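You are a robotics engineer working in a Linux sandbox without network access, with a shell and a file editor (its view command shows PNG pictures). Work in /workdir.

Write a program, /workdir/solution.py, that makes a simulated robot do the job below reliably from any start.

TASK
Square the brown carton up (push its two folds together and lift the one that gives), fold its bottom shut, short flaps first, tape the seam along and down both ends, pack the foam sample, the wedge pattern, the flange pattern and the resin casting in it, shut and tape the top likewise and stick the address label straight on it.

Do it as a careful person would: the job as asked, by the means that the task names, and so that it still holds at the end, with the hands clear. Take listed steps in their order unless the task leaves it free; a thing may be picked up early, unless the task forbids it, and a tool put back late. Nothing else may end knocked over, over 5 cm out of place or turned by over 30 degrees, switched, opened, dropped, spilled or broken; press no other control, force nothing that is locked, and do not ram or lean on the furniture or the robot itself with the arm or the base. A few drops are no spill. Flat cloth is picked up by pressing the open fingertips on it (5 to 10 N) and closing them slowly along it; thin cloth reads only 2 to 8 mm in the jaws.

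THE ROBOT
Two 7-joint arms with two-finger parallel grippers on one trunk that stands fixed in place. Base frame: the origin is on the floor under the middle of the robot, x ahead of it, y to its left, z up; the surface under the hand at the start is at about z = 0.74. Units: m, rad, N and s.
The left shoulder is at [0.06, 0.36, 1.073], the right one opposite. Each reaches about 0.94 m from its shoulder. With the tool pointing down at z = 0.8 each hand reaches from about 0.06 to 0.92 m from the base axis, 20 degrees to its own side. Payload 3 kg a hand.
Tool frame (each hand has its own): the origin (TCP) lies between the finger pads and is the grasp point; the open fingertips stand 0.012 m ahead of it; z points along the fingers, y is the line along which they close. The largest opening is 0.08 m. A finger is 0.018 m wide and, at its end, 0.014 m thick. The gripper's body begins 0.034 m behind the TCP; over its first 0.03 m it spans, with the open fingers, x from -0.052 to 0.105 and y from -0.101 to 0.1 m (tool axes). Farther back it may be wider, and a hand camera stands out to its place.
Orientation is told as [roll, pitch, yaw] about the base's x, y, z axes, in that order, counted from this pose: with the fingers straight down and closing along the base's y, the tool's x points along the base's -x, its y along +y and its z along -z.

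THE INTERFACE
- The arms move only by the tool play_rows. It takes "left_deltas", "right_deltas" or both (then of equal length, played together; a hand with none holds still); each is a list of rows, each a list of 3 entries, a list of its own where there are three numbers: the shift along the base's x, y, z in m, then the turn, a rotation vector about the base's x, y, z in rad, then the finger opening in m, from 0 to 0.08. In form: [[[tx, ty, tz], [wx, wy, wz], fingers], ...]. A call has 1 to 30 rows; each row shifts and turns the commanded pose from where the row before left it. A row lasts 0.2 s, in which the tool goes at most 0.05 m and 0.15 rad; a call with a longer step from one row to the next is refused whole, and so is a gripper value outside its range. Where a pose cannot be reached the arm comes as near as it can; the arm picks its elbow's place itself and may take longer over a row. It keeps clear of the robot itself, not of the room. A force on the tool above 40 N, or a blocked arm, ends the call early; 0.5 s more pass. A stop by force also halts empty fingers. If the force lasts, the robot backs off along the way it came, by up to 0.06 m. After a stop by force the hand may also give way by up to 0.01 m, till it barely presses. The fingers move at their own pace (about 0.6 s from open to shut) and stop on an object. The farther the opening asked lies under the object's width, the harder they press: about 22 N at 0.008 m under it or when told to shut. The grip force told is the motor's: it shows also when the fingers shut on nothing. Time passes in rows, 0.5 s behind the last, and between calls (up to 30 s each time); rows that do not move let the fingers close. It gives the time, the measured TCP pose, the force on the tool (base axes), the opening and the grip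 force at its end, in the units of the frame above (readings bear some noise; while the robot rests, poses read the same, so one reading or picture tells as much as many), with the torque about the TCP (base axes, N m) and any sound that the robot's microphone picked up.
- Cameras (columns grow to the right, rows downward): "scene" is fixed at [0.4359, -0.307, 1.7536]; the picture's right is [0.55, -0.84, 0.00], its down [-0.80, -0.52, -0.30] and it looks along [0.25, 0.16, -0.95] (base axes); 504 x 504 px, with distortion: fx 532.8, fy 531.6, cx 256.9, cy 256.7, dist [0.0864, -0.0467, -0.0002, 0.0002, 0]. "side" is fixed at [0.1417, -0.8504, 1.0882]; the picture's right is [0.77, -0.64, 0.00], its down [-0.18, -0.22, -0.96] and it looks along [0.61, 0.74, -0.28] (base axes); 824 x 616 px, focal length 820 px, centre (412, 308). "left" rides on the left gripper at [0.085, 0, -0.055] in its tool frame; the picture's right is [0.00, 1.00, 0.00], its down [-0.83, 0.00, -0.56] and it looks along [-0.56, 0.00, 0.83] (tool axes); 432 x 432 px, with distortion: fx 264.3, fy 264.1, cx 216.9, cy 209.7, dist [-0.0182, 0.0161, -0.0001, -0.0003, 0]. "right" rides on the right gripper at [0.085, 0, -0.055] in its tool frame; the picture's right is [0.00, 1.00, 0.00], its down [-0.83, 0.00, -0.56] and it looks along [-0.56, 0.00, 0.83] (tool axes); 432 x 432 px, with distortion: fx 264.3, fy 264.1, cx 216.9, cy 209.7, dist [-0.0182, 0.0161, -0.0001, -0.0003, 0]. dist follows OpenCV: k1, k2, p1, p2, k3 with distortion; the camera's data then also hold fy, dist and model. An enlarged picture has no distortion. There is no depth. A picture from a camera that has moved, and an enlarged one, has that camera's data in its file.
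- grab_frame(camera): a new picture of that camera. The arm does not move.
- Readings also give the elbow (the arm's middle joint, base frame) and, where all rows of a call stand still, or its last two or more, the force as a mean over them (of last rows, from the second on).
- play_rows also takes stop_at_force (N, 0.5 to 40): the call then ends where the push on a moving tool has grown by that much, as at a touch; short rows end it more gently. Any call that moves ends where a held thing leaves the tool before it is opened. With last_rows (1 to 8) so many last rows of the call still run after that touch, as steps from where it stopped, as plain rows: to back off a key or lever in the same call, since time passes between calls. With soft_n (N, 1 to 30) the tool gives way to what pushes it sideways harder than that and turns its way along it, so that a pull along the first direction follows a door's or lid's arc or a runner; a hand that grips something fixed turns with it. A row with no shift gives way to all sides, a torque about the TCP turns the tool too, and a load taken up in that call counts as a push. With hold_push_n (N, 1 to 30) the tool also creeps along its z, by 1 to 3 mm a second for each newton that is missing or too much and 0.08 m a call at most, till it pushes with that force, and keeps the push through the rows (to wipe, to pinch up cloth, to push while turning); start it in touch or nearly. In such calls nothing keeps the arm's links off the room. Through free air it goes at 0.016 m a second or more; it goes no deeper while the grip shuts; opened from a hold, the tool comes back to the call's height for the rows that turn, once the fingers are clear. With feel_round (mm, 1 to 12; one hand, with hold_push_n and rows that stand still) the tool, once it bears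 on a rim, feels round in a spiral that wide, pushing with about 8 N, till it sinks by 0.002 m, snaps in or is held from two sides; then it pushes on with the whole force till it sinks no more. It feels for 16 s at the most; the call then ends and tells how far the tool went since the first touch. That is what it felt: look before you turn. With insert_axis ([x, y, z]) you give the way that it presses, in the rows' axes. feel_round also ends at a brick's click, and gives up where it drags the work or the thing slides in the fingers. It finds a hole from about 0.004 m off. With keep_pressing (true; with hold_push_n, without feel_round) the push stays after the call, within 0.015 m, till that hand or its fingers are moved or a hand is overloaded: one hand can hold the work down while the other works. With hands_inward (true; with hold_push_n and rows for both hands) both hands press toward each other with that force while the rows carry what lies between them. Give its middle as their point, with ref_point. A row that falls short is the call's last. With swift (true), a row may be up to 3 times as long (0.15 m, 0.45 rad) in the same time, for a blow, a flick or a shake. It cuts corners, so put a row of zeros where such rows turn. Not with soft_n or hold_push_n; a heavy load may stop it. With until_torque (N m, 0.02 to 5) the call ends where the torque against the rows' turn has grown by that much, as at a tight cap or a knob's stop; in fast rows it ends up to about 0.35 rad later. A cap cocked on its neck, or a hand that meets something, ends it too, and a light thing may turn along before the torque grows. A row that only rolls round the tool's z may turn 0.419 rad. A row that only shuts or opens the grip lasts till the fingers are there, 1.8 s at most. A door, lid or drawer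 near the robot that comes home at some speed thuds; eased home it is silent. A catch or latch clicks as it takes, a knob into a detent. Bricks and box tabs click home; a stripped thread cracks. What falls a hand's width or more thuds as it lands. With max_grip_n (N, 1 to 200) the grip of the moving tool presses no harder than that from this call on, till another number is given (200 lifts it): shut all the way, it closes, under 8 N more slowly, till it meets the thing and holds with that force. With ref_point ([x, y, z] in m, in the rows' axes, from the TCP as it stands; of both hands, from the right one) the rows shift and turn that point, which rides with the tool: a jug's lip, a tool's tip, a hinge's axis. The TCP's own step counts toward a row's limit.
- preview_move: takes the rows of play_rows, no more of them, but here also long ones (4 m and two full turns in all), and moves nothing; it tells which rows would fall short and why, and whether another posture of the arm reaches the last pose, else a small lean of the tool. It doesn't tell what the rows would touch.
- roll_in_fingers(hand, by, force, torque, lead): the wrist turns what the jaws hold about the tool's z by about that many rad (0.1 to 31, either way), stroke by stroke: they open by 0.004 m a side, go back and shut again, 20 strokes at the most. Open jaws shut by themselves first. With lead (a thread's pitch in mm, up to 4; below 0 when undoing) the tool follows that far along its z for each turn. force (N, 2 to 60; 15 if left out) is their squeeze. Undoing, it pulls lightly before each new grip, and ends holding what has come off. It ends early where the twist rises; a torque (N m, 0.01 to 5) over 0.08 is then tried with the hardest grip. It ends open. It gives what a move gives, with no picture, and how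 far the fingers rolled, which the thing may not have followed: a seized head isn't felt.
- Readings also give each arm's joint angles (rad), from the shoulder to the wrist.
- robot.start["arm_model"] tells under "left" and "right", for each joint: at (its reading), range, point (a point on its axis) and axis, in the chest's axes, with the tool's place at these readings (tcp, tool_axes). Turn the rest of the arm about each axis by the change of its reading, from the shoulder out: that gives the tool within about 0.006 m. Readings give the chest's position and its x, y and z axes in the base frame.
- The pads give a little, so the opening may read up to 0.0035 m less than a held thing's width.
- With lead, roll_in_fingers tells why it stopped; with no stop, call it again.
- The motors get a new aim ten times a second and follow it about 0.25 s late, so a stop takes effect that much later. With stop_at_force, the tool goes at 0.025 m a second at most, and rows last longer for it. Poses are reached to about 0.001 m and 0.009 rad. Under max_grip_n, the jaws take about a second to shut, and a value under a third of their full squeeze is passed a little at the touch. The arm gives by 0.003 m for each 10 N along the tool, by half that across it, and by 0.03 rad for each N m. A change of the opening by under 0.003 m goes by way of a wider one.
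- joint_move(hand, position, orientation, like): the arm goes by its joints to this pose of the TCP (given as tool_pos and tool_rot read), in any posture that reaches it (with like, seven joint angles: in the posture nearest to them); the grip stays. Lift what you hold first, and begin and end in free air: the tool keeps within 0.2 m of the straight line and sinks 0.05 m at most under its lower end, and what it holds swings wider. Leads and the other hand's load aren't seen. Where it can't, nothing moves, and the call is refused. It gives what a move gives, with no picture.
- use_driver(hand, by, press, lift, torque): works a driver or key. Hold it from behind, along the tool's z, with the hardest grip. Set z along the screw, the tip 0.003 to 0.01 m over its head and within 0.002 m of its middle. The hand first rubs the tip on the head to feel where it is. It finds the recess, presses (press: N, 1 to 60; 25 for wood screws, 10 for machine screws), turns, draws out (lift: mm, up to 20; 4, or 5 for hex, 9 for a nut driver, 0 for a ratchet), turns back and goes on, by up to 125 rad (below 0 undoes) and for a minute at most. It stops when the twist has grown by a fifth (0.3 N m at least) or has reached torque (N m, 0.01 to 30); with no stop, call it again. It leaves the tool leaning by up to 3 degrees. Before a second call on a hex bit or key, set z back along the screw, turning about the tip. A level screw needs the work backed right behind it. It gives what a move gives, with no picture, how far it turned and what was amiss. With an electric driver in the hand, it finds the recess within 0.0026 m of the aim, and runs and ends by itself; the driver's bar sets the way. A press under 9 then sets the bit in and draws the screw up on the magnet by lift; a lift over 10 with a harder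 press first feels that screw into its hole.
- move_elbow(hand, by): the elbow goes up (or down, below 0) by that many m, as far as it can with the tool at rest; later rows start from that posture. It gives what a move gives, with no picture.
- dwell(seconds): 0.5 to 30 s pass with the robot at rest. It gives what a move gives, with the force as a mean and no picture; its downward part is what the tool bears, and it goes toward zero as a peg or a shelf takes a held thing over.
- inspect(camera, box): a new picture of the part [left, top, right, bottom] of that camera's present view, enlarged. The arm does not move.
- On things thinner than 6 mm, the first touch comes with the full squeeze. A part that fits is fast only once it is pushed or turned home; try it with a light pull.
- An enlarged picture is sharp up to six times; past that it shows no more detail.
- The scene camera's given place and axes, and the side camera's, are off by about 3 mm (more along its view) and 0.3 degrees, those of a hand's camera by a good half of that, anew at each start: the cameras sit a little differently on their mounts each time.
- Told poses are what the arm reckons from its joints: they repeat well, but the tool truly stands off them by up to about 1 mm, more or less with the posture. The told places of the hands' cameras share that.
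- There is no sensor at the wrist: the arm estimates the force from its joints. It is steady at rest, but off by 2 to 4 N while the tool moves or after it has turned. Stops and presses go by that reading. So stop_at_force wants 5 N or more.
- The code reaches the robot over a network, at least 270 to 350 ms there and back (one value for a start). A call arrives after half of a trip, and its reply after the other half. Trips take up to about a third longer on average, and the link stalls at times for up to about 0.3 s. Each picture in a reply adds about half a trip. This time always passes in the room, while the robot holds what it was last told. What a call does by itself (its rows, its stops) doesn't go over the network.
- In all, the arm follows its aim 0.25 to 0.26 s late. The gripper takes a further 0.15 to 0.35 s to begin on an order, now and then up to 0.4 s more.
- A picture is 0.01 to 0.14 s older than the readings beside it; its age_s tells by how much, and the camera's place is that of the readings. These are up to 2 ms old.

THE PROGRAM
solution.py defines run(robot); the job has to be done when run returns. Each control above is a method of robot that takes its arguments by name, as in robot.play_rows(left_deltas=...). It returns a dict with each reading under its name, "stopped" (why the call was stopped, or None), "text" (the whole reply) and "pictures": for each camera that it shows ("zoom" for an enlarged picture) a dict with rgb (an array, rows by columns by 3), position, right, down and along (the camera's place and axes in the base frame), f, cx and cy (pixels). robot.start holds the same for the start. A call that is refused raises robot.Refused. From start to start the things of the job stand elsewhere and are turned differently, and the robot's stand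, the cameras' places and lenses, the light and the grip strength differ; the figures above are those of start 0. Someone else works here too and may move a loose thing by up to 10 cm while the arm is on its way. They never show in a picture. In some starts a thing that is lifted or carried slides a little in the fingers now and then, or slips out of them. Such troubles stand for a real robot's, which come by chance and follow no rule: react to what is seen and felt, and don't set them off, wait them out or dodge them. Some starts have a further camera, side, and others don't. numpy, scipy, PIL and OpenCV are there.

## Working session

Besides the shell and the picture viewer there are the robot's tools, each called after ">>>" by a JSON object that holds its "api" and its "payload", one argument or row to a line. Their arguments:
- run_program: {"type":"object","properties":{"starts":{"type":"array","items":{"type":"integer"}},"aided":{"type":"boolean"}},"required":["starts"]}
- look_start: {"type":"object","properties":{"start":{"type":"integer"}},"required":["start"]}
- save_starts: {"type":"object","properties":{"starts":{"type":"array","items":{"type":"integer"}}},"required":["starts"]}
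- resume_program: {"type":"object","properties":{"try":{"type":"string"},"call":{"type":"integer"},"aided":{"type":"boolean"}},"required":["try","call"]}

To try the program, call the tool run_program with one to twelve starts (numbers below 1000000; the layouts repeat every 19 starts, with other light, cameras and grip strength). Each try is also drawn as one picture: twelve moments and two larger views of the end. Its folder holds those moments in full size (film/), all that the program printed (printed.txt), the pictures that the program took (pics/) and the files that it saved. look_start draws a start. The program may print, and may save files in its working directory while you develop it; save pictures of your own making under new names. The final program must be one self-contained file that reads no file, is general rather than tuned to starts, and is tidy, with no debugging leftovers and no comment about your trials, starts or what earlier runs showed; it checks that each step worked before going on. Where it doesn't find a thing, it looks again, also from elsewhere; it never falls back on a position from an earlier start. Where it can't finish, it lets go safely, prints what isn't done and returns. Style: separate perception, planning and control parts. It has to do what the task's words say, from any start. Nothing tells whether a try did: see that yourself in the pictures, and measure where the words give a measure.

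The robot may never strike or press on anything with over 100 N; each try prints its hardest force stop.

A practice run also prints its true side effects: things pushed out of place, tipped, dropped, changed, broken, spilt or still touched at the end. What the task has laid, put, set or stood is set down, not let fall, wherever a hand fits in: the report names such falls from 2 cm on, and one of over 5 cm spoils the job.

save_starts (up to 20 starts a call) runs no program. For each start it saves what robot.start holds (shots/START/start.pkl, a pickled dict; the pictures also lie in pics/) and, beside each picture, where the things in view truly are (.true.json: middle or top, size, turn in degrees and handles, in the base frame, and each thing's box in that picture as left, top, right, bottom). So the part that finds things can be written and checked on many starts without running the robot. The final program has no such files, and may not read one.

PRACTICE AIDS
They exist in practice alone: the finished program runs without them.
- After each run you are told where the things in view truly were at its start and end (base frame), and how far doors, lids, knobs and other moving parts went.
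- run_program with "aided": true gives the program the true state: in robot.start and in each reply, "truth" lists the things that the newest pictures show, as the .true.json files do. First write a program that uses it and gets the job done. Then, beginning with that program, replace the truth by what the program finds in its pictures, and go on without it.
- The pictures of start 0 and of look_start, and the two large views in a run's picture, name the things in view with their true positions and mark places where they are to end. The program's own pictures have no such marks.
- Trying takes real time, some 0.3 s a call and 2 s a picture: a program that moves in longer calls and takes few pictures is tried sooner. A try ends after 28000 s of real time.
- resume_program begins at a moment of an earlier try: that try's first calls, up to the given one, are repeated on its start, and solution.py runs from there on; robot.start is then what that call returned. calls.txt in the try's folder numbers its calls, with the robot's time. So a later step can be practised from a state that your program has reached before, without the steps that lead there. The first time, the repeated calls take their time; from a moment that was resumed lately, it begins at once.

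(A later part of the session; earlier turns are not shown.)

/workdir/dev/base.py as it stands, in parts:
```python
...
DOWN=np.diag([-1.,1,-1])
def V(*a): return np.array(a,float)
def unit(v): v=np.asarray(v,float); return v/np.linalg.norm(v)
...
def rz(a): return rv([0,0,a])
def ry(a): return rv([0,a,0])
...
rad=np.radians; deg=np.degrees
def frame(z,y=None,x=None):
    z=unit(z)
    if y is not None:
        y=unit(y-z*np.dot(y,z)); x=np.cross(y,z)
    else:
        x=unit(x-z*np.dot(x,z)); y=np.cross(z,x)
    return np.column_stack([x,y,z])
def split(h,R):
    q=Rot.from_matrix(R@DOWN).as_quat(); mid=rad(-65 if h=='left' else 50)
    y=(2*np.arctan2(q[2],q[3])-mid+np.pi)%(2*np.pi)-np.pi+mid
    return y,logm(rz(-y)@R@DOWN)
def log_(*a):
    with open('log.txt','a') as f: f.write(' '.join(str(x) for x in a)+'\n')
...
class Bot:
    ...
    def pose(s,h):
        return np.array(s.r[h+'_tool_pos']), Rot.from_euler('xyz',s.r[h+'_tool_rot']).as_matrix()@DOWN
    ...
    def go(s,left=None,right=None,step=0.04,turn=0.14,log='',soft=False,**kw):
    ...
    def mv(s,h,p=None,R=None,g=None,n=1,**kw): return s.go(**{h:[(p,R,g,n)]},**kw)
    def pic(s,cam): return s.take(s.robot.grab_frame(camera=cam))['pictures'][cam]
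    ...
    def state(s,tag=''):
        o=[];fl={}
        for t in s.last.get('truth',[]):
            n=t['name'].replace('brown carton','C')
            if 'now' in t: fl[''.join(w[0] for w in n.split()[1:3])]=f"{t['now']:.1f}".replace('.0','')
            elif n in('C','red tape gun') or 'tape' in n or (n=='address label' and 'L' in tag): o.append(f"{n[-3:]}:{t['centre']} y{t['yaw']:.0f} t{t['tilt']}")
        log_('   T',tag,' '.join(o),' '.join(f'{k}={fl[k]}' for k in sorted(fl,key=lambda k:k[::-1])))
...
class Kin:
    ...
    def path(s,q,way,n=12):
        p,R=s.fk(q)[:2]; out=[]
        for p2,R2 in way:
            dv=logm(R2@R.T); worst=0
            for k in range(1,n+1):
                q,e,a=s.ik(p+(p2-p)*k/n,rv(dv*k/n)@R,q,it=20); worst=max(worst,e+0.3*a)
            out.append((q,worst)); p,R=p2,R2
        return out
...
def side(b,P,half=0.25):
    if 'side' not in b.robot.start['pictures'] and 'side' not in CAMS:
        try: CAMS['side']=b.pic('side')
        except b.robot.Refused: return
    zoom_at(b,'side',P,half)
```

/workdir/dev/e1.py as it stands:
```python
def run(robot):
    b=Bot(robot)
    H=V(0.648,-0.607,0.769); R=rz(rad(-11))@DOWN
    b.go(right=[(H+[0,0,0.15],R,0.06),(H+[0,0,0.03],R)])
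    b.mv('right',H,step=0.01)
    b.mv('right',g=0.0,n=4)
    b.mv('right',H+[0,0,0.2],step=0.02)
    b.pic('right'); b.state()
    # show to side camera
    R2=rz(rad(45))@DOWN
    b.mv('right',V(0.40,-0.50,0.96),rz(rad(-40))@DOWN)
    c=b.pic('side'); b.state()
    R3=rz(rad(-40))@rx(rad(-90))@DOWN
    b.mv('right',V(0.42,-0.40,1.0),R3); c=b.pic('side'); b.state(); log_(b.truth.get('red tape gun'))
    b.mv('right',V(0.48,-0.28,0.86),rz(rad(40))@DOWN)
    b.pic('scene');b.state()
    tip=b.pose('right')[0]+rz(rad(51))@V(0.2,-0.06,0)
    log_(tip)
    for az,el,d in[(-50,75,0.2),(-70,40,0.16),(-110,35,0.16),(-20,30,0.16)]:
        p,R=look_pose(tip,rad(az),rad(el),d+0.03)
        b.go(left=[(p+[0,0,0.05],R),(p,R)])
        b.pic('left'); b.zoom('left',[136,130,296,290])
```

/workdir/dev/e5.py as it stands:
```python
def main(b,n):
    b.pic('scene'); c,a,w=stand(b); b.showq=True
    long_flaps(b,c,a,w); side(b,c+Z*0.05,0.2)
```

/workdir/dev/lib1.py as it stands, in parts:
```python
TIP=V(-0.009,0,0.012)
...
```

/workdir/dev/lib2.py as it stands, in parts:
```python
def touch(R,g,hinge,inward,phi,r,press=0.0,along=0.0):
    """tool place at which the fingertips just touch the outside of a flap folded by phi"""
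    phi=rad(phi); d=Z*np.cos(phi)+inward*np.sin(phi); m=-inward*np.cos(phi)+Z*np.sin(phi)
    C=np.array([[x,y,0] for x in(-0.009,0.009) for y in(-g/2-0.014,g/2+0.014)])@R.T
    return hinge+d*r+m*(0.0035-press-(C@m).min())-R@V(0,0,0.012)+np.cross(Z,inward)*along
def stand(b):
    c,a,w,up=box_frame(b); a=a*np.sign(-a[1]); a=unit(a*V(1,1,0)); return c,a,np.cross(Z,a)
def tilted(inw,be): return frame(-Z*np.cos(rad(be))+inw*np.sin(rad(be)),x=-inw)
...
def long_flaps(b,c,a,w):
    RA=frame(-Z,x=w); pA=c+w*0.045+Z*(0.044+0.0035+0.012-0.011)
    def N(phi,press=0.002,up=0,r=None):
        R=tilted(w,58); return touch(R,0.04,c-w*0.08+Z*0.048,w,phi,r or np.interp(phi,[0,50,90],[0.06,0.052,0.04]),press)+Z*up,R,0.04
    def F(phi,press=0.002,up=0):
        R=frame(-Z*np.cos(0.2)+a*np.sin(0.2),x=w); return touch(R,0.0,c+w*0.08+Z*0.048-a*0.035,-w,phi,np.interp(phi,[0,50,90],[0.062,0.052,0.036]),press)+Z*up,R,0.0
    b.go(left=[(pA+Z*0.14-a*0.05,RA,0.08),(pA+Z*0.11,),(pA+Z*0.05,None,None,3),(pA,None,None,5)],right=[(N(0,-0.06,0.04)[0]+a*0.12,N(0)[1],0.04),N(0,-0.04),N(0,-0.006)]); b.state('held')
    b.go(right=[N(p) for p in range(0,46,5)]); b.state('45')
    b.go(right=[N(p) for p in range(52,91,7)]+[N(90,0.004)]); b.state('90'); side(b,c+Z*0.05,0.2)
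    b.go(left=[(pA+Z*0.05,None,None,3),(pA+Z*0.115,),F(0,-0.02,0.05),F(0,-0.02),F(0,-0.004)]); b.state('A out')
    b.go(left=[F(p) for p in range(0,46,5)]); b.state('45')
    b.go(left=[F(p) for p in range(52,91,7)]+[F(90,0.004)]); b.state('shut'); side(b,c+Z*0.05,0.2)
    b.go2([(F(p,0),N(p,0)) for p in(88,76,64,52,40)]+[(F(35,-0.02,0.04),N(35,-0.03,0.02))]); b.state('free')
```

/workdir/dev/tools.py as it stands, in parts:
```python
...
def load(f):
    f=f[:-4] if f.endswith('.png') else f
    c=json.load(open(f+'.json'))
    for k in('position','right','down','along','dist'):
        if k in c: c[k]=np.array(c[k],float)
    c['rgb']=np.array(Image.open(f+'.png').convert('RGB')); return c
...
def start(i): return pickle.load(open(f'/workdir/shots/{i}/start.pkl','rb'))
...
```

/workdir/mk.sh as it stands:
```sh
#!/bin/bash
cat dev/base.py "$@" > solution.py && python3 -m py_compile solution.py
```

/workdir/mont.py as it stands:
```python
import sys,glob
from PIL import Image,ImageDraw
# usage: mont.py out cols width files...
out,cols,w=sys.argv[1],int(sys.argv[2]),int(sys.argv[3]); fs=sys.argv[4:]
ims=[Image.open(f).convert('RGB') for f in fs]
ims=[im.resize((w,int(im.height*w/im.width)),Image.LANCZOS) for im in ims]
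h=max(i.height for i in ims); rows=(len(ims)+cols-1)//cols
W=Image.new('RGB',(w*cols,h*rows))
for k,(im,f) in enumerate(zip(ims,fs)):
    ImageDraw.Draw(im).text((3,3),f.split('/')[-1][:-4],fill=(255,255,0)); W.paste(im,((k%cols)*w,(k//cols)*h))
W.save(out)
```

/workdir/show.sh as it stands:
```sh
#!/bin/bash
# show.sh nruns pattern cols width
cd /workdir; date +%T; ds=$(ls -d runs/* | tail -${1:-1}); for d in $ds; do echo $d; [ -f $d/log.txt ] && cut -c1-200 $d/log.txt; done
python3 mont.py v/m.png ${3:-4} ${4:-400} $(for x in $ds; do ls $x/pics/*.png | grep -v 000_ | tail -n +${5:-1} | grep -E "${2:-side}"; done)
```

>>> {"api": "resume_program", "payload": {
  "try": "015_start3",
  "call": 20,
  "aided": true
}}

```text
start 3: the program ran to its end; ended at 73 s after 2 calls; force stops 0; side effects: none; picture: runs/017_start3/film.png
truly, at the start (base frame, m): brown carton middle [0.65, -0.22, 0.742], turned -90.0 degrees; foam sample middle [0.761, -0.072, 0.755], turned -11.0 degrees; brown carton inside top [0.608, -0.22, 0.823], turned -90.0 degrees; wedge pattern middle [0.612, 0.115, 0.753], turned -134.0 degrees; flange pattern middle [0.59, -0.012, 0.755], turned 66.0 degrees; resin casting middle [0.489, 0.086, 0.757], turned 122.0 degrees; address label middle [0.805, 0.04, 0.815], turned -90.0 degrees; brown carton back bottom flap middle [0.561, -0.38, 0.751], turned to 0.0 degrees (shut 90.0, open 0.0); brown carton right bottom flap middle [0.565, -0.41, 0.745], turned to -0.0 degrees (shut 90.0, open 0.0); brown carton back wall middle [0.65, -0.38, 0.751], turned to 178.0 degrees (shut 90.0, open 0.0); brown carton right wall middle [0.65, -0.41, 0.745], turned to 2.0 degrees (shut 90.0, open 0.0); brown carton front bottom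 flap middle [0.561, -0.22, 0.742], turned to 0.0 degrees (shut 90.0, open 0.0); brown carton left bottom flap middle [0.565, -0.19, 0.748], turned to 0.0 degrees (shut 90.0, open 0.0); brown carton back top flap middle [0.739, -0.38, 0.751], turned to 0.0 degrees (shut 90.0, open 0.0); brown carton right top flap middle [0.735, -0.41, 0.745], turned to -0.0 degrees (shut 90.0, open 0.0); brown carton left wall middle [0.65, -0.19, 0.748], turned to 2.0 degrees (shut 90.0, open 0.0)
truly, at the end (base frame, m): brown carton middle [0.496, -0.198, 0.869], turned -90.0 degrees; foam sample middle [0.761, -0.072, 0.755], turned -11.0 degrees; wedge pattern middle [0.612, 0.115, 0.753], turned -134.0 degrees; flange pattern middle [0.56, 0.241, 0.755], turned 66.0 degrees; resin casting middle [0.489, 0.086, 0.757], turned 122.0 degrees; address label middle [0.805, 0.04, 0.815], turned -90.0 degrees; brown carton front bottom flap middle [0.496, -0.198, 0.958], turned to 0.2 degrees (shut 90.0, open 0.0); brown carton back bottom flap middle [0.66, -0.203, 0.958], turned to 0.0 degrees (shut 90.0, open 0.0); brown carton left bottom flap middle [0.578, -0.124, 0.933], turned to 60.1 degrees (shut 90.0, open 0.0); brown carton right bottom flap middle [0.578, -0.277, 0.933], turned to 61.4 degrees (shut 90.0, open 0.0); brown carton back wall middle [0.66, -0.203, 0.869], turned to 91.5 degrees (shut 90.0, open 0.0); brown carton left wall middle [0.579, -0.089, 0.869], turned to 88.5 degrees (shut 90.0, open 0.0); brown carton right wall middle [0.577, -0.312, 0.869], turned to 88.5 degrees (shut 90.0, open 0.0); brown carton front top flap middle [0.497, -0.198, 0.78], turned to 1.0 degrees (shut 90.0, open 0.0); brown carton left top flap middle [0.579, -0.089, 0.784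], turned to 0.0 degrees (shut 90.0, open 0.0); brown carton right top flap middle [0.577, -0.312, 0.784], turned to -0.0 degrees (shut 90.0, open 0.0)
truly, parts that move: brown carton back bottom flap turns from 90 (shut) to 0 (open) degrees: 0 at the start, 0 to 0 on the way, 0 at the end; brown carton right bottom flap turns from 90 (shut) to 0 (open) degrees: -0 at the start, -0 to 119 on the way, 61.4 at the end; brown carton back wall turns from 90 (shut) to 0 (open) degrees: 178 at the start, 90.5 to 178 on the way, 91.5 at the end; brown carton right wall turns from 90 (shut) to 0 (open) degrees: 2 at the start, 2 to 89.5 on the way, 88.5 at the end; brown carton front bottom flap turns from 90 (shut) to 0 (open) degrees: 0 at the start, 0 to 0.2 on the way, 0.2 at the end; brown carton left bottom flap turns from 90 (shut) to 0 (open) degrees: 0 at the start, 0 to 117.3 on the way, 60.1 at the end; brown carton back top flap turns from 90 (shut) to 0 (open) degrees: 0 at the start, 0 to 0 on the way, 0 at the end; brown carton right top flap turns from 90 (shut) to 0 (open) degrees: -0 at the start, -0 to -0 on the way, -0 at the end
```

```bash
cd /workdir; ./show.sh 1 zoom 3 400
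```

```text
06:08:49
runs/017_start3
[73]  l p622,-192,1030 e-0.3,7.6,112.2 a8 F-3,-0,8 M0.1,-0.5,-0.6 w80.0 q0.6,1.1,0.8,0.5,-0.7,1.6,-2.2 
[73]  r p472,-199,984 e-0.9,0.8,0.9 a3 F0,-2,0 M0.1,0.1,0.1 w40.0 q-0.8,-1.0,1.6,2.7,2.5,0.2,-1.3 
   > left hand out of reach, approached as far as the arm can: row 28 (row 28: the arm is stretched; short by 0.008 m and 0.0 rad)
   T abort C:[0.496, -0.198, 0.869] y-90 t90 bb=0 fb=0.2 lb=60.1 rb=61.4 ft=1 lt=0 rt=-0 bw=91.5 lw=88.5 rw=88.5
wall 13.562707901000977Traceback (most recent call last):
  File "/workdir/mont.py", line 7, in <module>
    h=max(i.height for i in ims); rows=(len(ims)+cols-1)//cols
ValueError: max() iterable argument is empty
```

```bash
cd /workdir; cat dev/tools.py; python3 - <<'E'
import pickle,numpy as np
s=pickle.load(open('shots/3/start.pkl','rb'))
for h in('left','right'): print(h,np.round(s['arm_model'][h]['range'],2).tolist()); print(np.round(s['arm_model'][h]['point'],3).tolist())
E
```

```text
import sys,json,cv2,numpy as np
sys.path.insert(0,'/workdir/dev')
from base import *
from PIL import Image
def load(f):
    f=f[:-4] if f.endswith('.png') else f
    c=json.load(open(f+'.json'))
    for k in('position','right','down','along','dist'):
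        if k in c: c[k]=np.array(c[k],float)
    c['rgb']=np.array(Image.open(f+'.png').convert('RGB')); return c
def ortho(c,o,ex,ey,xr,yr,res,grid=0.01):
    xs=np.arange(xr[0],xr[1],res); ys=np.arange(yr[1],yr[0],-res)
    X,Y=np.meshgrid(xs,ys); P=o+X[...,None]*ex+Y[...,None]*ey
    uv=project(c,P.reshape(-1,3)).reshape(*X.shape,2).astype(np.float32)
    im=cv2.remap(c['rgb'],uv[...,0]-0.5,uv[...,1]-0.5,cv2.INTER_CUBIC).copy()
    if grid:
        ov=im.copy()
        for k in range(int(np.ceil(xr[0]/grid)),int(xr[1]/grid)+1):
            x=int(round((k*grid-xr[0])/res)); cv2.line(ov,(x,0),(x,im.shape[0]),(0,255,255) if k%5 else (255,255,0),1)
            if k%5==0: cv2.putText(im,f'{k*grid*1000:.0f}',(x+2,12),0,0.4,(255,255,0))
        for k in range(int(np.ceil(yr[0]/grid)),int(yr[1]/grid)+1):
            y=int(round((yr[1]-k*grid)/res)); cv2.line(ov,(0,y),(im.shape[1],y),(0,255,255) if k%5 else (255,255,0),1)
            if k%5==0: cv2.putText(im,f'{k*grid*1000:.0f}',(2,y-2),0,0.4,(255,255,0))
        im=cv2.addWeighted(im,0.8,ov,0.2,0)
    return im
def save(im,f='v/m.png'): Image.fromarray(im).save('/workdir/'+f)
import pickle
def start(i): return pickle.load(open(f'/workdir/shots/{i}/start.pkl','rb'))
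_S=start(0); KIN={h:Kin(_S['arm_model'][h]) for h in('left','right')}
def chk(h,way,q=None):
    k=KIN[h]; r=k.path(k.at if q is None else q,way)
    for (q,w),(p,R) in zip(r,way):
        P=k.fk(q)[2]; print(h,p,'q',np.round(q,2),'err %.3f'%w,'elbow',np.round(P[3],2),'wrist',np.round(P[4],2))
    return q
left [[-2.86, 2.86], [-1.73, 1.73], [-2.86, 2.86], [0.1, 3.04], [-2.86, 2.86], [-0.58, 3.12], [-3.65, 2.08]]
[[0.06, 0.36, 0.0], [0.06, 0.36, 0.0], [0.033, 0.366, 0.315], [0.111, 0.34, 0.322], [0.469, 0.223, 0.21], [0.469, 0.223, 0.21], [0.553, 0.196, 0.104]]
right [[-2.86, 2.86], [-1.73, 1.73], [-2.86, 2.86], [0.1, 3.04], [-2.86, 2.86], [-0.58, 3.12], [-3.65, 2.08]]
[[0.06, -0.36, 0.0], [0.06, -0.36, 0.0], [0.018, -0.358, 0.313], [0.099, -0.361, 0.324], [0.456, -0.375, 0.159], [0.456, -0.375, 0.159], [0.544, -0.378, 0.052]]
```

```bash
cd /workdir; python3 - <<'E'
s=open('dev/lib2.py').read()
s=s.replace("RA=frame(-Z,x=w); pA=c+w*0.045+Z*(0.044+0.0035+0.012-0.011)","RA=frame(-Z*np.cos(0.17)+a*np.sin(0.17),x=w); pA=c+w*0.045-a*0.006+Z*(0.044+0.0035+0.012-0.015)")
s=s.replace("R=frame(-Z*np.cos(0.2)+a*np.sin(0.2),x=w)","R=frame(-Z*np.cos(0.35)+a*np.sin(0.35)+w*0.1,x=w)")
open('dev/lib2.py','w').write(s)
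E
cat > /tmp/t.py <<'E'
import sys; sys.path.insert(0,'dev')
from tools import *
exec(open('dev/lib2.py').read())
def reach(h,p,R):
    S=V(0.06,0.36 if h=='left' else -0.36,1.073); z=R[:,2]; d=p-0.21*z-S; n=d-z*(d@z); return np.linalg.norm(d-0.088*unit(n))
c=V(0.578,-0.2,0.869);a=V(0,-1,0);w=V(1,0,0)
RA=frame(-Z*np.cos(0.17)+a*np.sin(0.17),x=w); pA=c+w*0.045-a*0.006+Z*(0.044+0.0035+0.012-0.015)
print(reach('left',V(0.622,-0.1924,1.03),DOWN),reach('left',pA+Z*0.115,RA))
R=frame(-Z*np.cos(0.35)+a*np.sin(0.35)+w*0.1,x=w); print(reach('left',touch(R,0.0,c+w*0.08+Z*0.048-a*0.035,-w,0,0.062,-0.02)+Z*0.05,R))
E
python3 /tmp/t.py; ./mk.sh dev/lib1.py dev/lib2.py dev/e5.py
```

```text
0.7196732938218138 0.6948443354497325
0.6860480415930439
```

>>> {"api": "resume_program", "payload": {
  "try": "015_start3",
  "call": 20,
  "aided": true
}}

```text
start 3: the program ran to its end; ended at 89 s after 10 calls; force stops 1, the hardest at 40 N; side effects: parcel front bottom is still touched; parcel back bottom is still touched; picture: runs/018_start3/film.png
truly, at the start (base frame, m): brown carton middle [0.65, -0.22, 0.742], turned -90.0 degrees; foam sample middle [0.761, -0.072, 0.755], turned -11.0 degrees; brown carton inside top [0.608, -0.22, 0.823], turned -90.0 degrees; wedge pattern middle [0.612, 0.115, 0.753], turned -134.0 degrees; flange pattern middle [0.59, -0.012, 0.755], turned 66.0 degrees; resin casting middle [0.489, 0.086, 0.757], turned 122.0 degrees; address label middle [0.805, 0.04, 0.815], turned -90.0 degrees; brown carton back bottom flap middle [0.561, -0.38, 0.751], turned to 0.0 degrees (shut 90.0, open 0.0); brown carton right bottom flap middle [0.565, -0.41, 0.745], turned to -0.0 degrees (shut 90.0, open 0.0); brown carton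 back wall middle [0.65, -0.38, 0.751], turned to 178.0 degrees (shut 90.0, open 0.0); brown carton right wall middle [0.65, -0.41, 0.745], turned to 2.0 degrees (shut 90.0, open 0.0); brown carton front bottom flap middle [0.561, -0.22, 0.742], turned to 0.0 degrees (shut 90.0, open 0.0); brown carton left bottom flap middle [0.565, -0.19, 0.748], turned to 0.0 degrees (shut 90.0, open 0.0); brown carton back top flap middle [0.739, -0.38, 0.751], turned to 0.0 degrees (shut 90.0, open 0.0); brown carton right top flap middle [0.735, -0.41, 0.745], turned to -0.0 degrees (shut 90.0, open 0.0); brown carton left wall middle [0.65, -0.19, 0.748], turned to 2.0 degrees (shut 90.0, open 0.0)
truly, at the end (base frame, m): brown carton middle [0.456, -0.203, 0.867], turned -89.0 degrees; foam sample middle [0.761, -0.072, 0.755], turned -11.0 degrees; brown carton inside top [0.537, -0.202, 0.91], turned -89.0 degrees; wedge pattern middle [0.612, 0.115, 0.753], turned -134.0 degrees; flange pattern middle [0.56, 0.241, 0.755], turned 66.0 degrees; resin casting middle [0.489, 0.086, 0.757], turned 122.0 degrees; address label middle [0.805, 0.04, 0.815], turned -90.0 degrees; brown carton front bottom flap middle [0.496, -0.203, 0.915], turned to 89.8 degrees (shut 90.0, open 0.0); brown carton back bottom flap middle [0.613, -0.207, 0.957], turned to 8.7 degrees (shut 90.0, open 0.0); brown carton left bottom flap middle [0.535, -0.134, 0.912], turned to 89.7 degrees (shut 90.0, open 0.0); brown carton right bottom flap middle [0.54, -0.276, 0.912], turned to 89.7 degrees (shut 90.0, open 0.0); brown carton back wall middle [0.62, -0.207, 0.869], turned to 92.1 degrees (shut 90.0, open 0.0); brown carton left wall middle [0.537, -0.093, 0.868], turned to 87.9 degrees (shut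 90.0, open 0.0); brown carton right wall middle [0.54, -0.317, 0.868], turned to 87.9 degrees (shut 90.0, open 0.0); brown carton front top flap middle [0.468, -0.203, 0.779], turned to 14.4 degrees (shut 90.0, open 0.0); brown carton back top flap middle [0.622, -0.207, 0.78], turned to -0.4 degrees (shut 90.0, open 0.0)
truly, parts that move: brown carton back bottom flap turns from 90 (shut) to 0 (open) degrees: 0 at the start, 0 to 10.5 on the way, 8.7 at the end; brown carton right bottom flap turns from 90 (shut) to 0 (open) degrees: -0 at the start, -0 to 119 on the way, 89.7 at the end; brown carton back wall turns from 90 (shut) to 0 (open) degrees: 178 at the start, 90.5 to 178 on the way, 92.1 at the end; brown carton right wall turns from 90 (shut) to 0 (open) degrees: 2 at the start, 2 to 89.5 on the way, 87.9 at the end; brown carton front bottom flap turns from 90 (shut) to 0 (open) degrees: 0 at the start, 0 to 90 on the way, 89.8 at the end; brown carton left bottom flap turns from 90 (shut) to 0 (open) degrees: 0 at the start, 0 to 117.3 on the way, 89.7 at the end; brown carton back top flap turns from 90 (shut) to 0 (open) degrees: 0 at the start, -4.6 to 1.3 on the way, -0.4 at the end; brown carton right top flap turns from 90 (shut) to 0 (open) degrees: -0 at the start, -0 to -0 on the way, -0 at the end
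```

```bash
cd /workdir; ./show.sh 1 zoom 3 400
```

```text
06:12:03
runs/018_start3
[75]  l p623,-193,917 e-0.1,1.5,3.5 a7 F-4,0,14 M0.4,-0.5,-0.5 w80.0 q0.2,1.1,0.9,1.1,-0.8,1.1,-2.1 
[75]  r p472,-199,984 e-1.1,0.9,0.9 a7 F-1,-0,0 M0.1,0.1,-0.0 w40.0 q-0.8,-1.0,1.6,2.7,2.5,0.2,-1.3 
   T held C:[0.495, -0.2, 0.869] y-91 t90 bb=0 fb=0 lb=112.6 rb=92.4 bt=0.3 ft=1.1 lt=0 bw=92.4 lw=87.6 rw=87.6
[78]  r p521,-200,966 e-1.6,0.4,3.3 a7 F-2,-0,12 M-0.3,0.3,-0.2 w40.0 q-1.0,-1.1,1.7,2.5,2.5,0.3,-1.3 
   T 45 C:[0.497, -0.201, 0.869] y-91 t90 bb=0 fb=42.1 lb=112.8 rb=92.4 bt=1.3 ft=0.3 lt=0 bw=92.4 lw=87.6 rw=87.6
[80]  r p528,-199,933 e0.6,0.9,2.7 a5 F2,0,9 M-0.1,0.2,-0.2 w40.0 q-1.1,-1.2,1.8,2.5,2.6,0.3,-1.3 
   T 90 C:[0.495, -0.201, 0.869] y-91 t90 bb=0 fb=89.4 lb=113 rb=92.5 bt=-0.2 ft=1.8 lt=0 bw=92.4 lw=87.6 rw=87.6
[84]  l p673,-160,990 e-0.4,1.4,0.2 a9 F-2,-1,8 M0.4,-0.2,-0.6 w0.0 q0.1,1.0,1.0,1.2,-0.8,1.0,-2.1 
   T A out C:[0.495, -0.201, 0.869] y-91 t90 bb=0.9 fb=90 lb=89.7 rb=89.7 ft=1.9 lt=-0 rt=-0 bw=92.2 lw=87.8 rw=87.8
[87]  l p628,-159,983 e0.6,1.7,8.9 a18 F2,-0,19 M0.8,-0.4,-0.4 w0.0 q-0.0,0.9,1.0,1.4,-0.8,0.9,-2.0 
   T 45 C:[0.466, -0.204, 0.867] y-89 t89 bb=10.5 fb=89.8 lb=89.7 rb=89.7 bt=-4.6 ft=13.7 lt=-0 bw=92.4 lw=87.6 rw=87.6
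[89]  l p622,-159,982 e1.5,2.1,48.8 a46 F-2,0,12 M0.7,-0.4,-0.6 w13.8 q-0.0,0.9,1.0,1.5,-0.8,0.9,-2.0 STOP stopped in row 4 (left hand): the force on the tool passed its limit a
   T abort C:[0.456, -0.203, 0.866] y-89 t89 bb=8.6 fb=89.8 lb=89.7 rb=89.7 bt=-0.4 ft=14.5 lt=0.1 bw=92.1 lw=87.9 rw=87.9
wall 54.64680862426758
```

```bash
cd /workdir; python3 - <<'E'
s=open('dev/lib2.py').read()
s=s.replace("R=frame(-Z*np.cos(0.35)+a*np.sin(0.35)+w*0.1,x=w); return touch(R,0.0,c+w*0.08+Z*0.048-a*0.035,-w,phi,np.interp(phi,[0,50,90],[0.062,0.052,0.036]),press)+Z*up,R,0.0",
"R=frame(-Z+a*0.05+w*np.interp(phi,[0,70],[0.3,0.12]),x=w); return touch(R,0.0,c+w*0.08+Z*0.048-a*0.015,-w,phi,np.interp(phi,[0,50,90],[0.066,0.052,0.03]),press)+Z*up,R,0.0")
i=s.index("    b.go(left=[(pA+Z*0.05,None,None,3),(pA+Z*0.115,)")
s=s[:i]+'''    RB=tilted(w,58); pB=c-w*0.0835+Z*0.03-RB@TIP
    b.go(left=[(pA+Z*0.05,None,None,3),(pA+Z*0.115,),F(0,-0.02,0.04),F(0,-0.015),F(0,-0.004)]); b.state('A out')
    b.go(right=[N(p,0) for p in(88,76,64,52,40)]+[N(30,-0.015),(pB-w*0.015+Z*0.03,RB,0.05),(pB-w*0.01,),(pB,None,None,3)]); b.state('braced')
    b.go(left=[F(p) for p in range(0,46,5)]); b.state('45')
    b.go(left=[F(p) for p in range(52,91,7)]+[F(90,0.004)]); b.state('shut'); side(b,c+Z*0.05,0.2)
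    b.go(left=[F(p,0) for p in(88,76,64,52,40)]+[F(35,-0.015,0.06)],right=[(None,None,None,5),(pB-w*0.04,),(pB-w*0.04+a*0.15+Z*0.1,)]); b.state('free')
'''
open('dev/lib2.py','w').write(s)
E
./mk.sh dev/lib1.py dev/lib2.py dev/e5.py
```

```text
(no output)
```

>>> {"api": "resume_program", "payload": {
  "try": "015_start3",
  "call": 20,
  "aided": true
}}

```text
start 3: the program ran to its end; ended at 97 s after 14 calls; force stops 0; side effects: none; picture: runs/019_start3/film.png
truly, at the start (base frame, m): brown carton middle [0.65, -0.22, 0.742], turned -90.0 degrees; foam sample middle [0.761, -0.072, 0.755], turned -11.0 degrees; brown carton inside top [0.608, -0.22, 0.823], turned -90.0 degrees; wedge pattern middle [0.612, 0.115, 0.753], turned -134.0 degrees; flange pattern middle [0.59, -0.012, 0.755], turned 66.0 degrees; resin casting middle [0.489, 0.086, 0.757], turned 122.0 degrees; address label middle [0.805, 0.04, 0.815], turned -90.0 degrees; brown carton back bottom flap middle [0.561, -0.38, 0.751], turned to 0.0 degrees (shut 90.0, open 0.0); brown carton right bottom flap middle [0.565, -0.41, 0.745], turned to -0.0 degrees (shut 90.0, open 0.0); brown carton back wall middle [0.65, -0.38, 0.751], turned to 178.0 degrees (shut 90.0, open 0.0); brown carton right wall middle [0.65, -0.41, 0.745], turned to 2.0 degrees (shut 90.0, open 0.0); brown carton front bottom flap middle [0.561, -0.22, 0.742], turned to 0.0 degrees (shut 90.0, open 0.0); brown carton left bottom flap middle [0.565, -0.19, 0.748], turned to 0.0 degrees (shut 90.0, open 0.0); brown carton back top flap middle [0.739, -0.38, 0.751], turned to 0.0 degrees (shut 90.0, open 0.0); brown carton right top flap middle [0.735, -0.41, 0.745], turned to -0.0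 degrees (shut 90.0, open 0.0); brown carton left wall middle [0.65, -0.19, 0.748], turned to 2.0 degrees (shut 90.0, open 0.0)
truly, at the end (base frame, m): brown carton middle [0.496, -0.201, 0.869], turned -91.0 degrees; foam sample middle [0.761, -0.072, 0.755], turned -11.0 degrees; brown carton inside top [0.578, -0.202, 0.911], turned -91.0 degrees; wedge pattern middle [0.612, 0.115, 0.753], turned -134.0 degrees; flange pattern middle [0.56, 0.241, 0.755], turned 66.0 degrees; resin casting middle [0.489, 0.086, 0.757], turned 122.0 degrees; address label middle [0.805, 0.04, 0.815], turned -90.0 degrees; brown carton back bottom flap middle [0.631, -0.205, 0.946], turned to 44.6 degrees (shut 90.0, open 0.0); brown carton front bottom flap middle [0.526, -0.201, 0.944], turned to 48.4 degrees (shut 90.0, open 0.0); brown carton left bottom flap middle [0.578, -0.132, 0.915], turned to 87.7 degrees (shut 90.0, open 0.0); brown carton right bottom flap middle [0.577, -0.274, 0.915], turned to 87.4 degrees (shut 90.0, open 0.0); brown carton back wall middle [0.659, -0.205, 0.869], turned to 90.9 degrees (shut 90.0, open 0.0); brown carton right wall middle [0.576, -0.315, 0.869], turned to 89.1 degrees (shut 90.0, open 0.0); brown carton left wall middle [0.579, -0.091, 0.869], turned to 89.1 degrees (shut 90.0, open 0.0); brown carton right top flap middle [0.576, -0.315, 0.784], turned to -0.0 degrees (shut 90.0, open 0.0); brown carton front top flap middle [0.496, -0.201, 0.78], turned to 0.4 degrees (shut 90.0, open 0.0)
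truly, parts that move: brown carton back bottom flap turns from 90 (shut) to 0 (open) degrees: 0 at the start, 0 to 87.5 on the way, 44.6 at the end; brown carton right bottom flap turns from 90 (shut) to 0 (open) degrees: -0 at the start, -0 to 119 on the way, 87.4 at the end; brown carton back wall turns from 90 (shut) to 0 (open) degrees: 178 at the start, 90.5 to 178 on the way, 90.9 at the end; brown carton right wall turns from 90 (shut) to 0 (open) degrees: 2 at the start, 2 to 89.5 on the way, 89.1 at the end; brown carton front bottom flap turns from 90 (shut) to 0 (open) degrees: 0 at the start, 0 to 90 on the way, 48.4 at the end; brown carton left bottom flap turns from 90 (shut) to 0 (open) degrees: 0 at the start, 0 to 117.3 on the way, 87.7 at the end; brown carton back top flap turns from 90 (shut) to 0 (open) degrees: 0 at the start, -0.2 to 10.2 on the way, 0.8 at the end; brown carton right top flap turns from 90 (shut) to 0 (open) degrees: -0 at the start, -0 to -0 on the way, -0 at the end
```

```bash
cd /workdir; ./show.sh 1 zoom 3 500 | tail -n +10
```

```text
[85]  l p670,-183,995 e-0.5,1.7,0.5 a8 F-1,-1,9 M0.2,-0.1,-0.7 w0.0 q0.3,1.0,0.8,1.0,-0.9,1.2,-2.0 
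   T A out C:[0.495, -0.201, 0.869] y-91 t90 bb=1.8 fb=90 lb=89.7 rb=89.7 ft=1.9 lt=-0 rt=-0 bw=92.3 lw=87.7 rw=87.7
[88]  r p478,-200,898 e-1.0,0.6,-0.1 a3 F-0,0,0 M0.0,0.0,-0.3 w50.0 q-0.9,-1.3,1.9,2.6,2.7,0.4,-1.1 
   T braced C:[0.495, -0.203, 0.869] y-90 t90 bb=1.8 fb=49.2 lb=88.7 rb=85.2 ft=0.8 lt=-0 rt=-0 bw=92.3 lw=87.7 rw=87.7
[91]  l p624,-182,977 e0.1,2.4,3.6 a12 F-0,0,12 M0.4,-0.5,-0.6 w0.0 q0.3,1.0,0.9,1.2,-0.9,1.2,-2.0 
   T 45 C:[0.494, -0.204, 0.869] y-90 t90 bb=43.6 fb=47.4 lb=87.4 rb=87.1 ft=1.7 lt=-0 rt=-0 bw=90.7 lw=89.3 rw=89.3
[93]  l p624,-184,935 e-1.9,0.5,4.9 a3 F-6,-0,13 M0.3,-0.3,-0.7 w0.0 q0.3,1.0,0.9,1.1,-0.8,1.2,-2.0 
   T shut C:[0.509, -0.203, 0.87] y-90 t91 bb=87.1 fb=48 lb=89.5 rb=89.6 bt=9.9 ft=-0.1 lt=-0 bw=90.9 lw=89.1 rw=89.1
[97]  l p644,-183,1051 e-0.9,1.4,0.9 a8 F-2,-0,8 M0.1,-0.2,-0.7 w0.0 q0.3,1.0,0.9,1.0,-0.9,1.3,-2.1 
[97]  r p438,-350,998 e-0.9,0.1,0.3 a4 F-1,1,0 M-0.2,0.1,-0.2 w50.0 q-0.8,-1.3,1.4,3.0,2.4,0.7,-1.3 
   T free C:[0.496, -0.201, 0.869] y-91 t90 bb=44.6 fb=48.4 lb=87.7 rb=87.4 bt=0.8 ft=0.4 rt=-0 bw=90.9 lw=89.1 rw=89.1
wall 81.17776942253113
```

View /workdir/v/m.png

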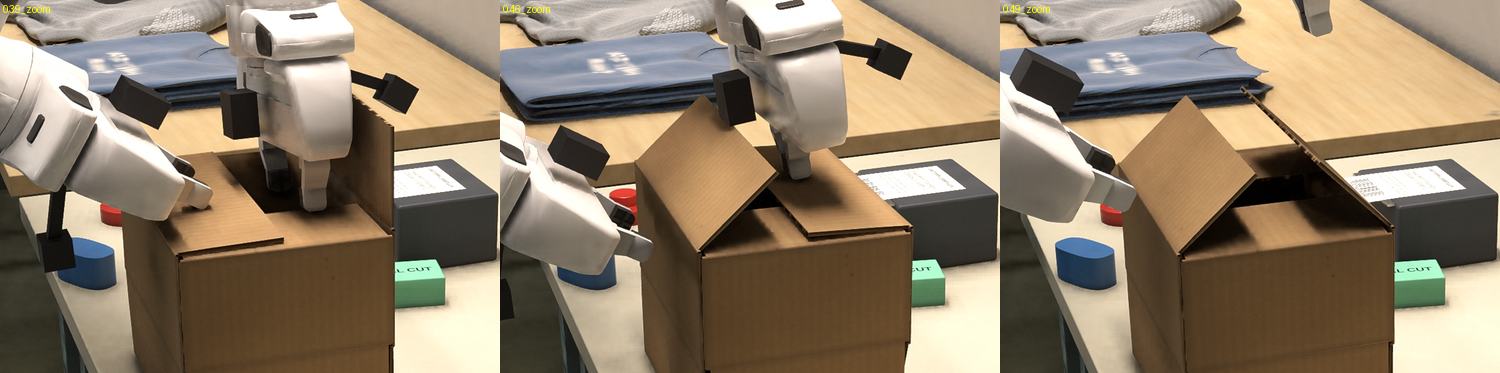

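```bash
cd /workdir
tail -3 runs/019_start3/calls.txt; sed -n 40,70p dev/e2.py
```

```text
32 93.3 s inspect
33 96.7 s play_rows
34 97.0 s inspect
        sl=slip_of(b)
        p,R=gun_pose(S,rad(17),rad(tilt),0.058,sl); pull=-np.cross(V(np.cos(rad(17)),np.sin(rad(17)),0),Z)
        b.go(right=[(p+Z*0.015,R),(p-Z*0.003,None,None,5)]); b.state(str(tilt))
        b.mv('right',p-Z*0.003+pull*0.05,step=0.008); b.zoom('side',[500,330,824,570])
        if np.linalg.norm(b.force('right')[:2])>5.5: log_('pull?')
        b.mv('right',p+pull*0.05+Z*0.03,step=0.008); b.zoom('side',[500,330,824,570])
def run(robot):
    t0=time.time(); b=Bot(robot); x=b.truth['brown carton']['centre'][0]
    (square if x<0.67 else gun)(b)
    log_('wall',time.time()-t0)
```

```bash
cd /workdir; cat > dev/lib3.py <<'E'
def gun_pose(roller,t,tilt,ug=0.058,slip=0):
    fwd=np.cross(t,Z); al=rad(40-tilt)
    u=-Z*np.cos(al)+fwd*np.sin(al); v=np.cross(-t,u)
    R=np.column_stack([-u,v,t])@ry(slip); return roller-u*(0.2355-ug)+v*0.034,R
def slip_of(b):
    G=b.truth['red tape gun']; R=b.pose('right')[1]; d=R.T@(V(*G['centre'])-V(*G['handles'][0]))
    s=np.arctan2(d[2],-d[0]); log_('slip',round(deg(s),1),d,R.T@(V(*G['handles'][0])-b.pose('right')[0])); return s
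def take_gun(b,to,t):
    G=b.truth['red tape gun']; y=rad(G['yaw']); u=V(np.cos(y),np.sin(y),0); log_(G)
    H=V(*G['handles'][0])+u*0.058; R=rz(y)@DOWN
    b.go(right=[(H+Z*0.2,R,0.045),(H+Z*0.03,R),(H,R,None,3),(H,R,0.0,4)])
    M=V(H[0],H[1],0.99)
    b.go(right=[(H+Z*0.03,None,None,4),(M,rz(rad(-90))@DOWN,None,14)])
    p,R=gun_pose(to,t,53); e=-103+deg(np.arctan2(t[1],t[0]))
    b.go(right=[(M*(1-s)+p*s,rz(rad(-77+e*s))@ry(rad(90*s))@rz(rad(-13))@DOWN) for s in np.linspace(0,1,10)[1:]]); slip_of(b)
def hold_flaps(b,c,a,w,at=-0.08,be=50,press=0.006):
    R=tilted(a,be); p=c+a*at+Z*0.0515-R@TIP
    b.go(left=[(p+Z*0.1-a*0.03,R,0.06),(p+Z*0.05,),(p,None,None,8),(p-Z*press,None,None,3)]); b.state('held')
E
cat > dev/e6.py <<'E'
def main(b,n):
    b.pic('scene'); c,a,w=stand(b); b.showq=True
    top=c[2]+0.0515; E=c+a*0.1135; E[2]=top
    b.go(left=[(b.cmd['left'][0]+V(-0.05,0.1,0.03),)],right=[(V(0.5,-0.5,1.02),rz(rad(0))@DOWN)]); b.pic('scene')
    take_gun(b,E+a*0.09-Z*0.04,w)
    hold_flaps(b,c,a,w)
    b.go(right=[gun_pose(E+a*0.03-Z*0.045,w,60)]); slip_of(b); side(b,E,0.12)
E
./mk.sh dev/lib1.py dev/lib2.py dev/lib3.py dev/e6.py
```

```text
(no output)
```

>>> {"api": "resume_program", "payload": {
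  "try": "019_start3",
  "call": 34,
  "aided": true
}}

```text
start 3: the program crashed; ended at 101 s after 3 calls; force stops 0; side effects: none; picture: runs/020_start3/film.png
truly, at the start (base frame, m): brown carton middle [0.65, -0.22, 0.742], turned -90.0 degrees; foam sample middle [0.761, -0.072, 0.755], turned -11.0 degrees; brown carton inside top [0.608, -0.22, 0.823], turned -90.0 degrees; wedge pattern middle [0.612, 0.115, 0.753], turned -134.0 degrees; flange pattern middle [0.59, -0.012, 0.755], turned 66.0 degrees; resin casting middle [0.489, 0.086, 0.757], turned 122.0 degrees; address label middle [0.805, 0.04, 0.815], turned -90.0 degrees; brown carton back bottom flap middle [0.561, -0.38, 0.751], turned to 0.0 degrees (shut 90.0, open 0.0); brown carton right bottom flap middle [0.565, -0.41, 0.745], turned to -0.0 degrees (shut 90.0, open 0.0); brown carton back wall middle [0.65, -0.38, 0.751], turned to 178.0 degrees (shut 90.0, open 0.0); brown carton right wall middle [0.65, -0.41, 0.745], turned to 2.0 degrees (shut 90.0, open 0.0); brown carton front bottom flap middle [0.561, -0.22, 0.742], turned to 0.0 degrees (shut 90.0, open 0.0); brown carton left bottom flap middle [0.565, -0.19, 0.748], turned to 0.0 degrees (shut 90.0, open 0.0); brown carton back top flap middle [0.739, -0.38, 0.751], turned to 0.0 degrees (shut 90.0, open 0.0); brown carton right top flap middle [0.735, -0.41, 0.745], turned to -0.0 degrees (shut 90.0, open 0.0); brown carton left wall middle [0.65, -0.19, 0.748], turned to 2.0 degrees (shut 90.0, open 0.0)
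truly, at the end (base frame, m): brown carton middle [0.496, -0.201, 0.869], turned -91.0 degrees; foam sample middle [0.761, -0.072, 0.755], turned -11.0 degrees; brown carton inside top [0.578, -0.202, 0.911], turned -91.0 degrees; wedge pattern middle [0.612, 0.115, 0.753], turned -134.0 degrees; flange pattern middle [0.56, 0.241, 0.755], turned 66.0 degrees; resin casting middle [0.489, 0.086, 0.757], turned 122.0 degrees; address label middle [0.805, 0.04, 0.815], turned -90.0 degrees; brown carton left bottom flap middle [0.578, -0.132, 0.915], turned to 87.7 degrees (shut 90.0, open 0.0); brown carton back bottom flap middle [0.631, -0.205, 0.946], turned to 44.6 degrees (shut 90.0, open 0.0); brown carton front bottom flap middle [0.526, -0.201, 0.944], turned to 48.4 degrees (shut 90.0, open 0.0); brown carton left wall middle [0.579, -0.091, 0.869], turned to 89.1 degrees (shut 90.0, open 0.0); brown carton right wall middle [0.576, -0.315, 0.869], turned to 89.1 degrees (shut 90.0, open 0.0); brown carton back wall middle [0.659, -0.205, 0.869], turned to 90.9 degrees (shut 90.0, open 0.0); brown carton right bottom flap middle [0.577, -0.274, 0.915], turned to 87.4 degrees (shut 90.0, open 0.0); brown carton left top flap middle [0.579, -0.091, 0.784], turned to -0.0 degrees (shut 90.0, open 0.0); brown carton right top flap middle [0.576, -0.315, 0.784], turned to -0.0 degrees (shut 90.0, open 0.0)
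truly, parts that move: brown carton back bottom flap turns from 90 (shut) to 0 (open) degrees: 0 at the start, 0 to 87.5 on the way, 44.6 at the end; brown carton right bottom flap turns from 90 (shut) to 0 (open) degrees: -0 at the start, -0 to 119 on the way, 87.4 at the end; brown carton back wall turns from 90 (shut) to 0 (open) degrees: 178 at the start, 90.5 to 178 on the way, 90.9 at the end; brown carton right wall turns from 90 (shut) to 0 (open) degrees: 2 at the start, 2 to 89.5 on the way, 89.1 at the end; brown carton front bottom flap turns from 90 (shut) to 0 (open) degrees: 0 at the start, 0 to 90 on the way, 48.4 at the end; brown carton left bottom flap turns from 90 (shut) to 0 (open) degrees: 0 at the start, 0 to 117.3 on the way, 87.7 at the end; brown carton back top flap turns from 90 (shut) to 0 (open) degrees: 0 at the start, -0.2 to 10.2 on the way, 10.2 at the end; brown carton right top flap turns from 90 (shut) to 0 (open) degrees: -0 at the start, -0 to -0 on the way, -0 at the end
Traceback (most recent call last):
  File "solution.py", line 180, in run
    try: main(b,start_no())
         ~~~~^^^^^^^^^^^^^^
  File "solution.py", line 294, in main
    take_gun(b,E+a*0.09-Z*0.04,w)
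    ~~~~~~~~^^^^^^^^^^^^^^^^^^^^^
  File "solution.py", line 280, in take_gun
    G=b.truth['red tape gun']; y=rad(G['yaw']); u=V(np.cos(y),np.sin(y),0); log_(G)
      ~~~~~~~^^^^^^^^^^^^^^^^
KeyError: 'red tape gun'
```

```bash
cd /workdir; ./show.sh 1 zoom 1 900; tail -2 runs/020*/calls.txt
```

```text
06:19:35
runs/020_start3
[100]  l p594,-83,1081 e0.1,-0.2,0.0 a2 F-3,-0,7 M0.1,-0.5,-0.7 w0.0 q-0.1,0.6,1.1,1.6,-0.7,1.1,-2.0 
[100]  r p500,-499,1020 e0.1,0.9,0.4 a6 F-2,1,0 M-0.0,-0.3,-0.0 w50.0 q-1.8,-0.9,1.3,2.4,0.9,1.3,-1.0 
36 100.2 s play_rows
37 100.5 s grab_frame
```

```bash
cd /workdir; python3 - <<'E'
s=open('dev/e6.py').read()
s=s.replace("""    b.go(left=[(b.cmd['left'][0]+V(-0.05,0.1,0.03),)],right=[(V(0.5,-0.5,1.02),rz(rad(0))@DOWN)]); b.pic('scene')""","""    b.pic('right')
    if 'red tape gun' not in b.truth: b.pic('side')""")
open('dev/e6.py','w').write(s)
E
grep -l "tape gun" shots/3/pics/*.true.json; python3 -c "
import json,glob
for f in glob.glob('shots/3/pics/*.true.json'):
    print([t for t in json.load(open(f))['things'] if 'gun' in t['name']])"
./mk.sh dev/lib1.py dev/lib2.py dev/lib3.py dev/e6.py
```

```text
[]
[]
[]
[]
```

```bash
cd /workdir; python3 - <<'E'
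import json,glob
for i in range(19):
    T={};cams={}
    for f in glob.glob(f'shots/{i}/pics/*.true.json'):
        for t in json.load(open(f))['things']:
            T[t['name']]=t
            if 'gun' in t['name']: cams[f.split('_')[-1][:-10]]=1
    g=T.get('red tape gun'); c=T['brown carton']; l=T.get('label feeder')
    print(i,'C',c['centre'][:2],c['yaw'],'G',g and (g['handles'][0][:2],g['yaw']),list(cams),'F',l and l['centre'][:2], 'side' if glob.glob(f'shots/{i}/pics/*side.png') else '')
E
python3 mont.py v/m.png 3 500 runs/020_start3/pics/*scene.png shots/3/pics/000_right.png shots/3/pics/000_side.png
```

```text
0 C [0.703, -0.266] -73.0 G None [] F [0.802, -0.031] sideTraceback (most recent call last):
  File "<stdin>", line 8, in <module>
KeyError: 'brown carton'
```

View /workdir/v/m.png

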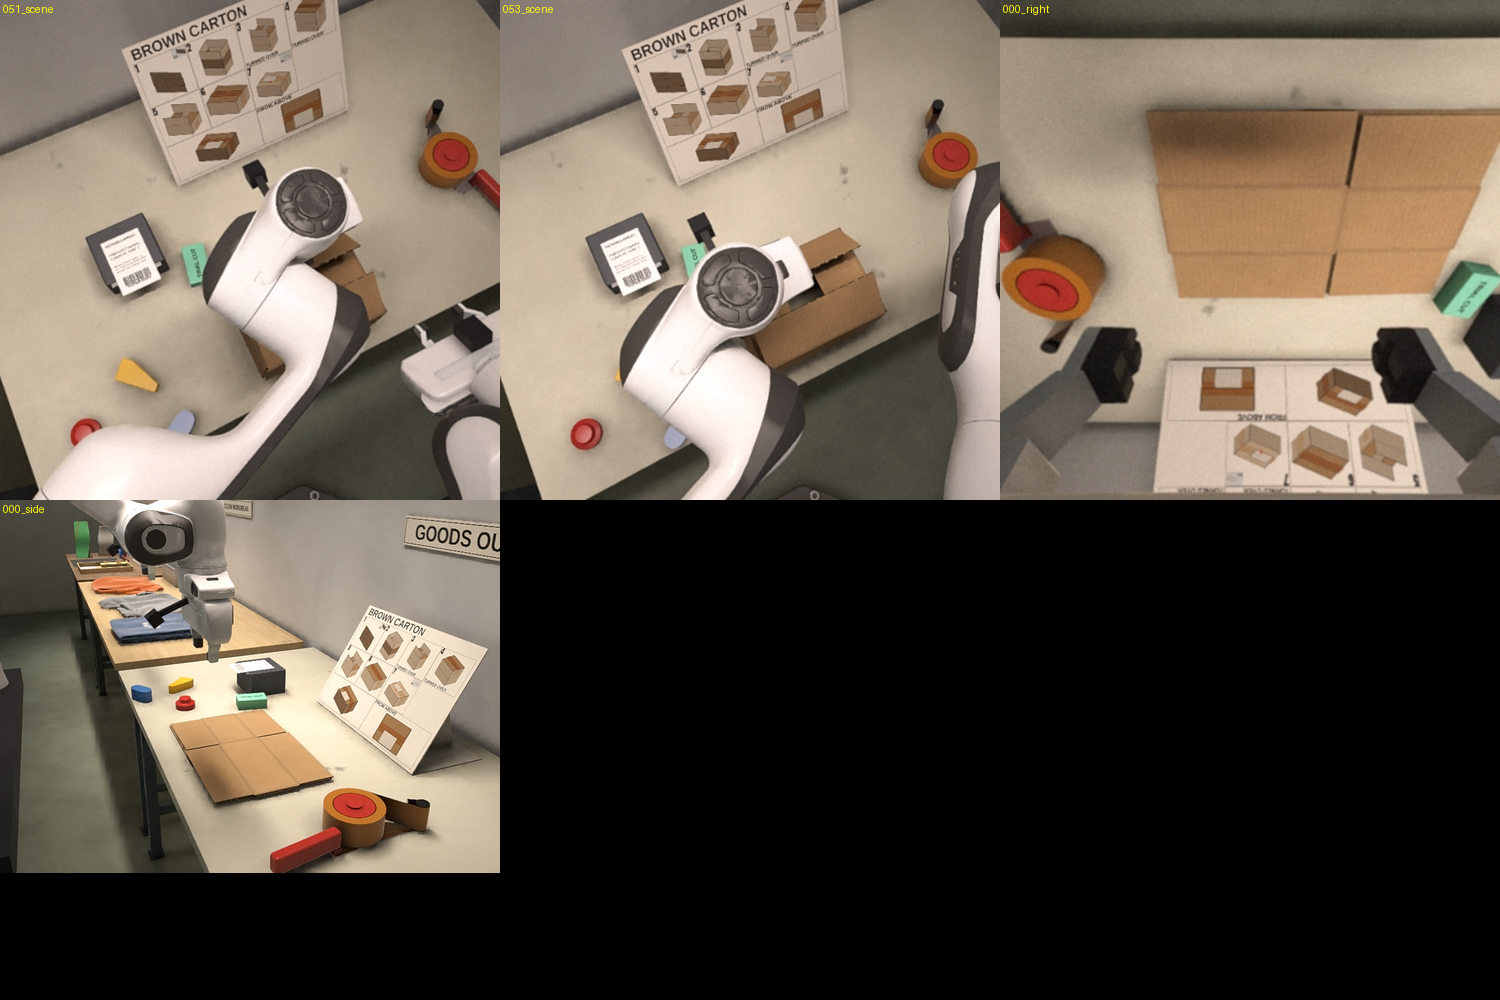

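```bash
cd /workdir; python3 - <<'E'
s=open('dev/e6.py').read()
s=s.replace("""    if 'red tape gun' not in b.truth: b.pic('side')""","""    if 'red tape gun' not in b.truth: b.mv('right',V(0.55,-0.62,1.02)); b.pic('right')""")
open('dev/e6.py','w').write(s)
E
./mk.sh dev/lib1.py dev/lib2.py dev/lib3.py dev/e6.py
```

```text
(no output)
```

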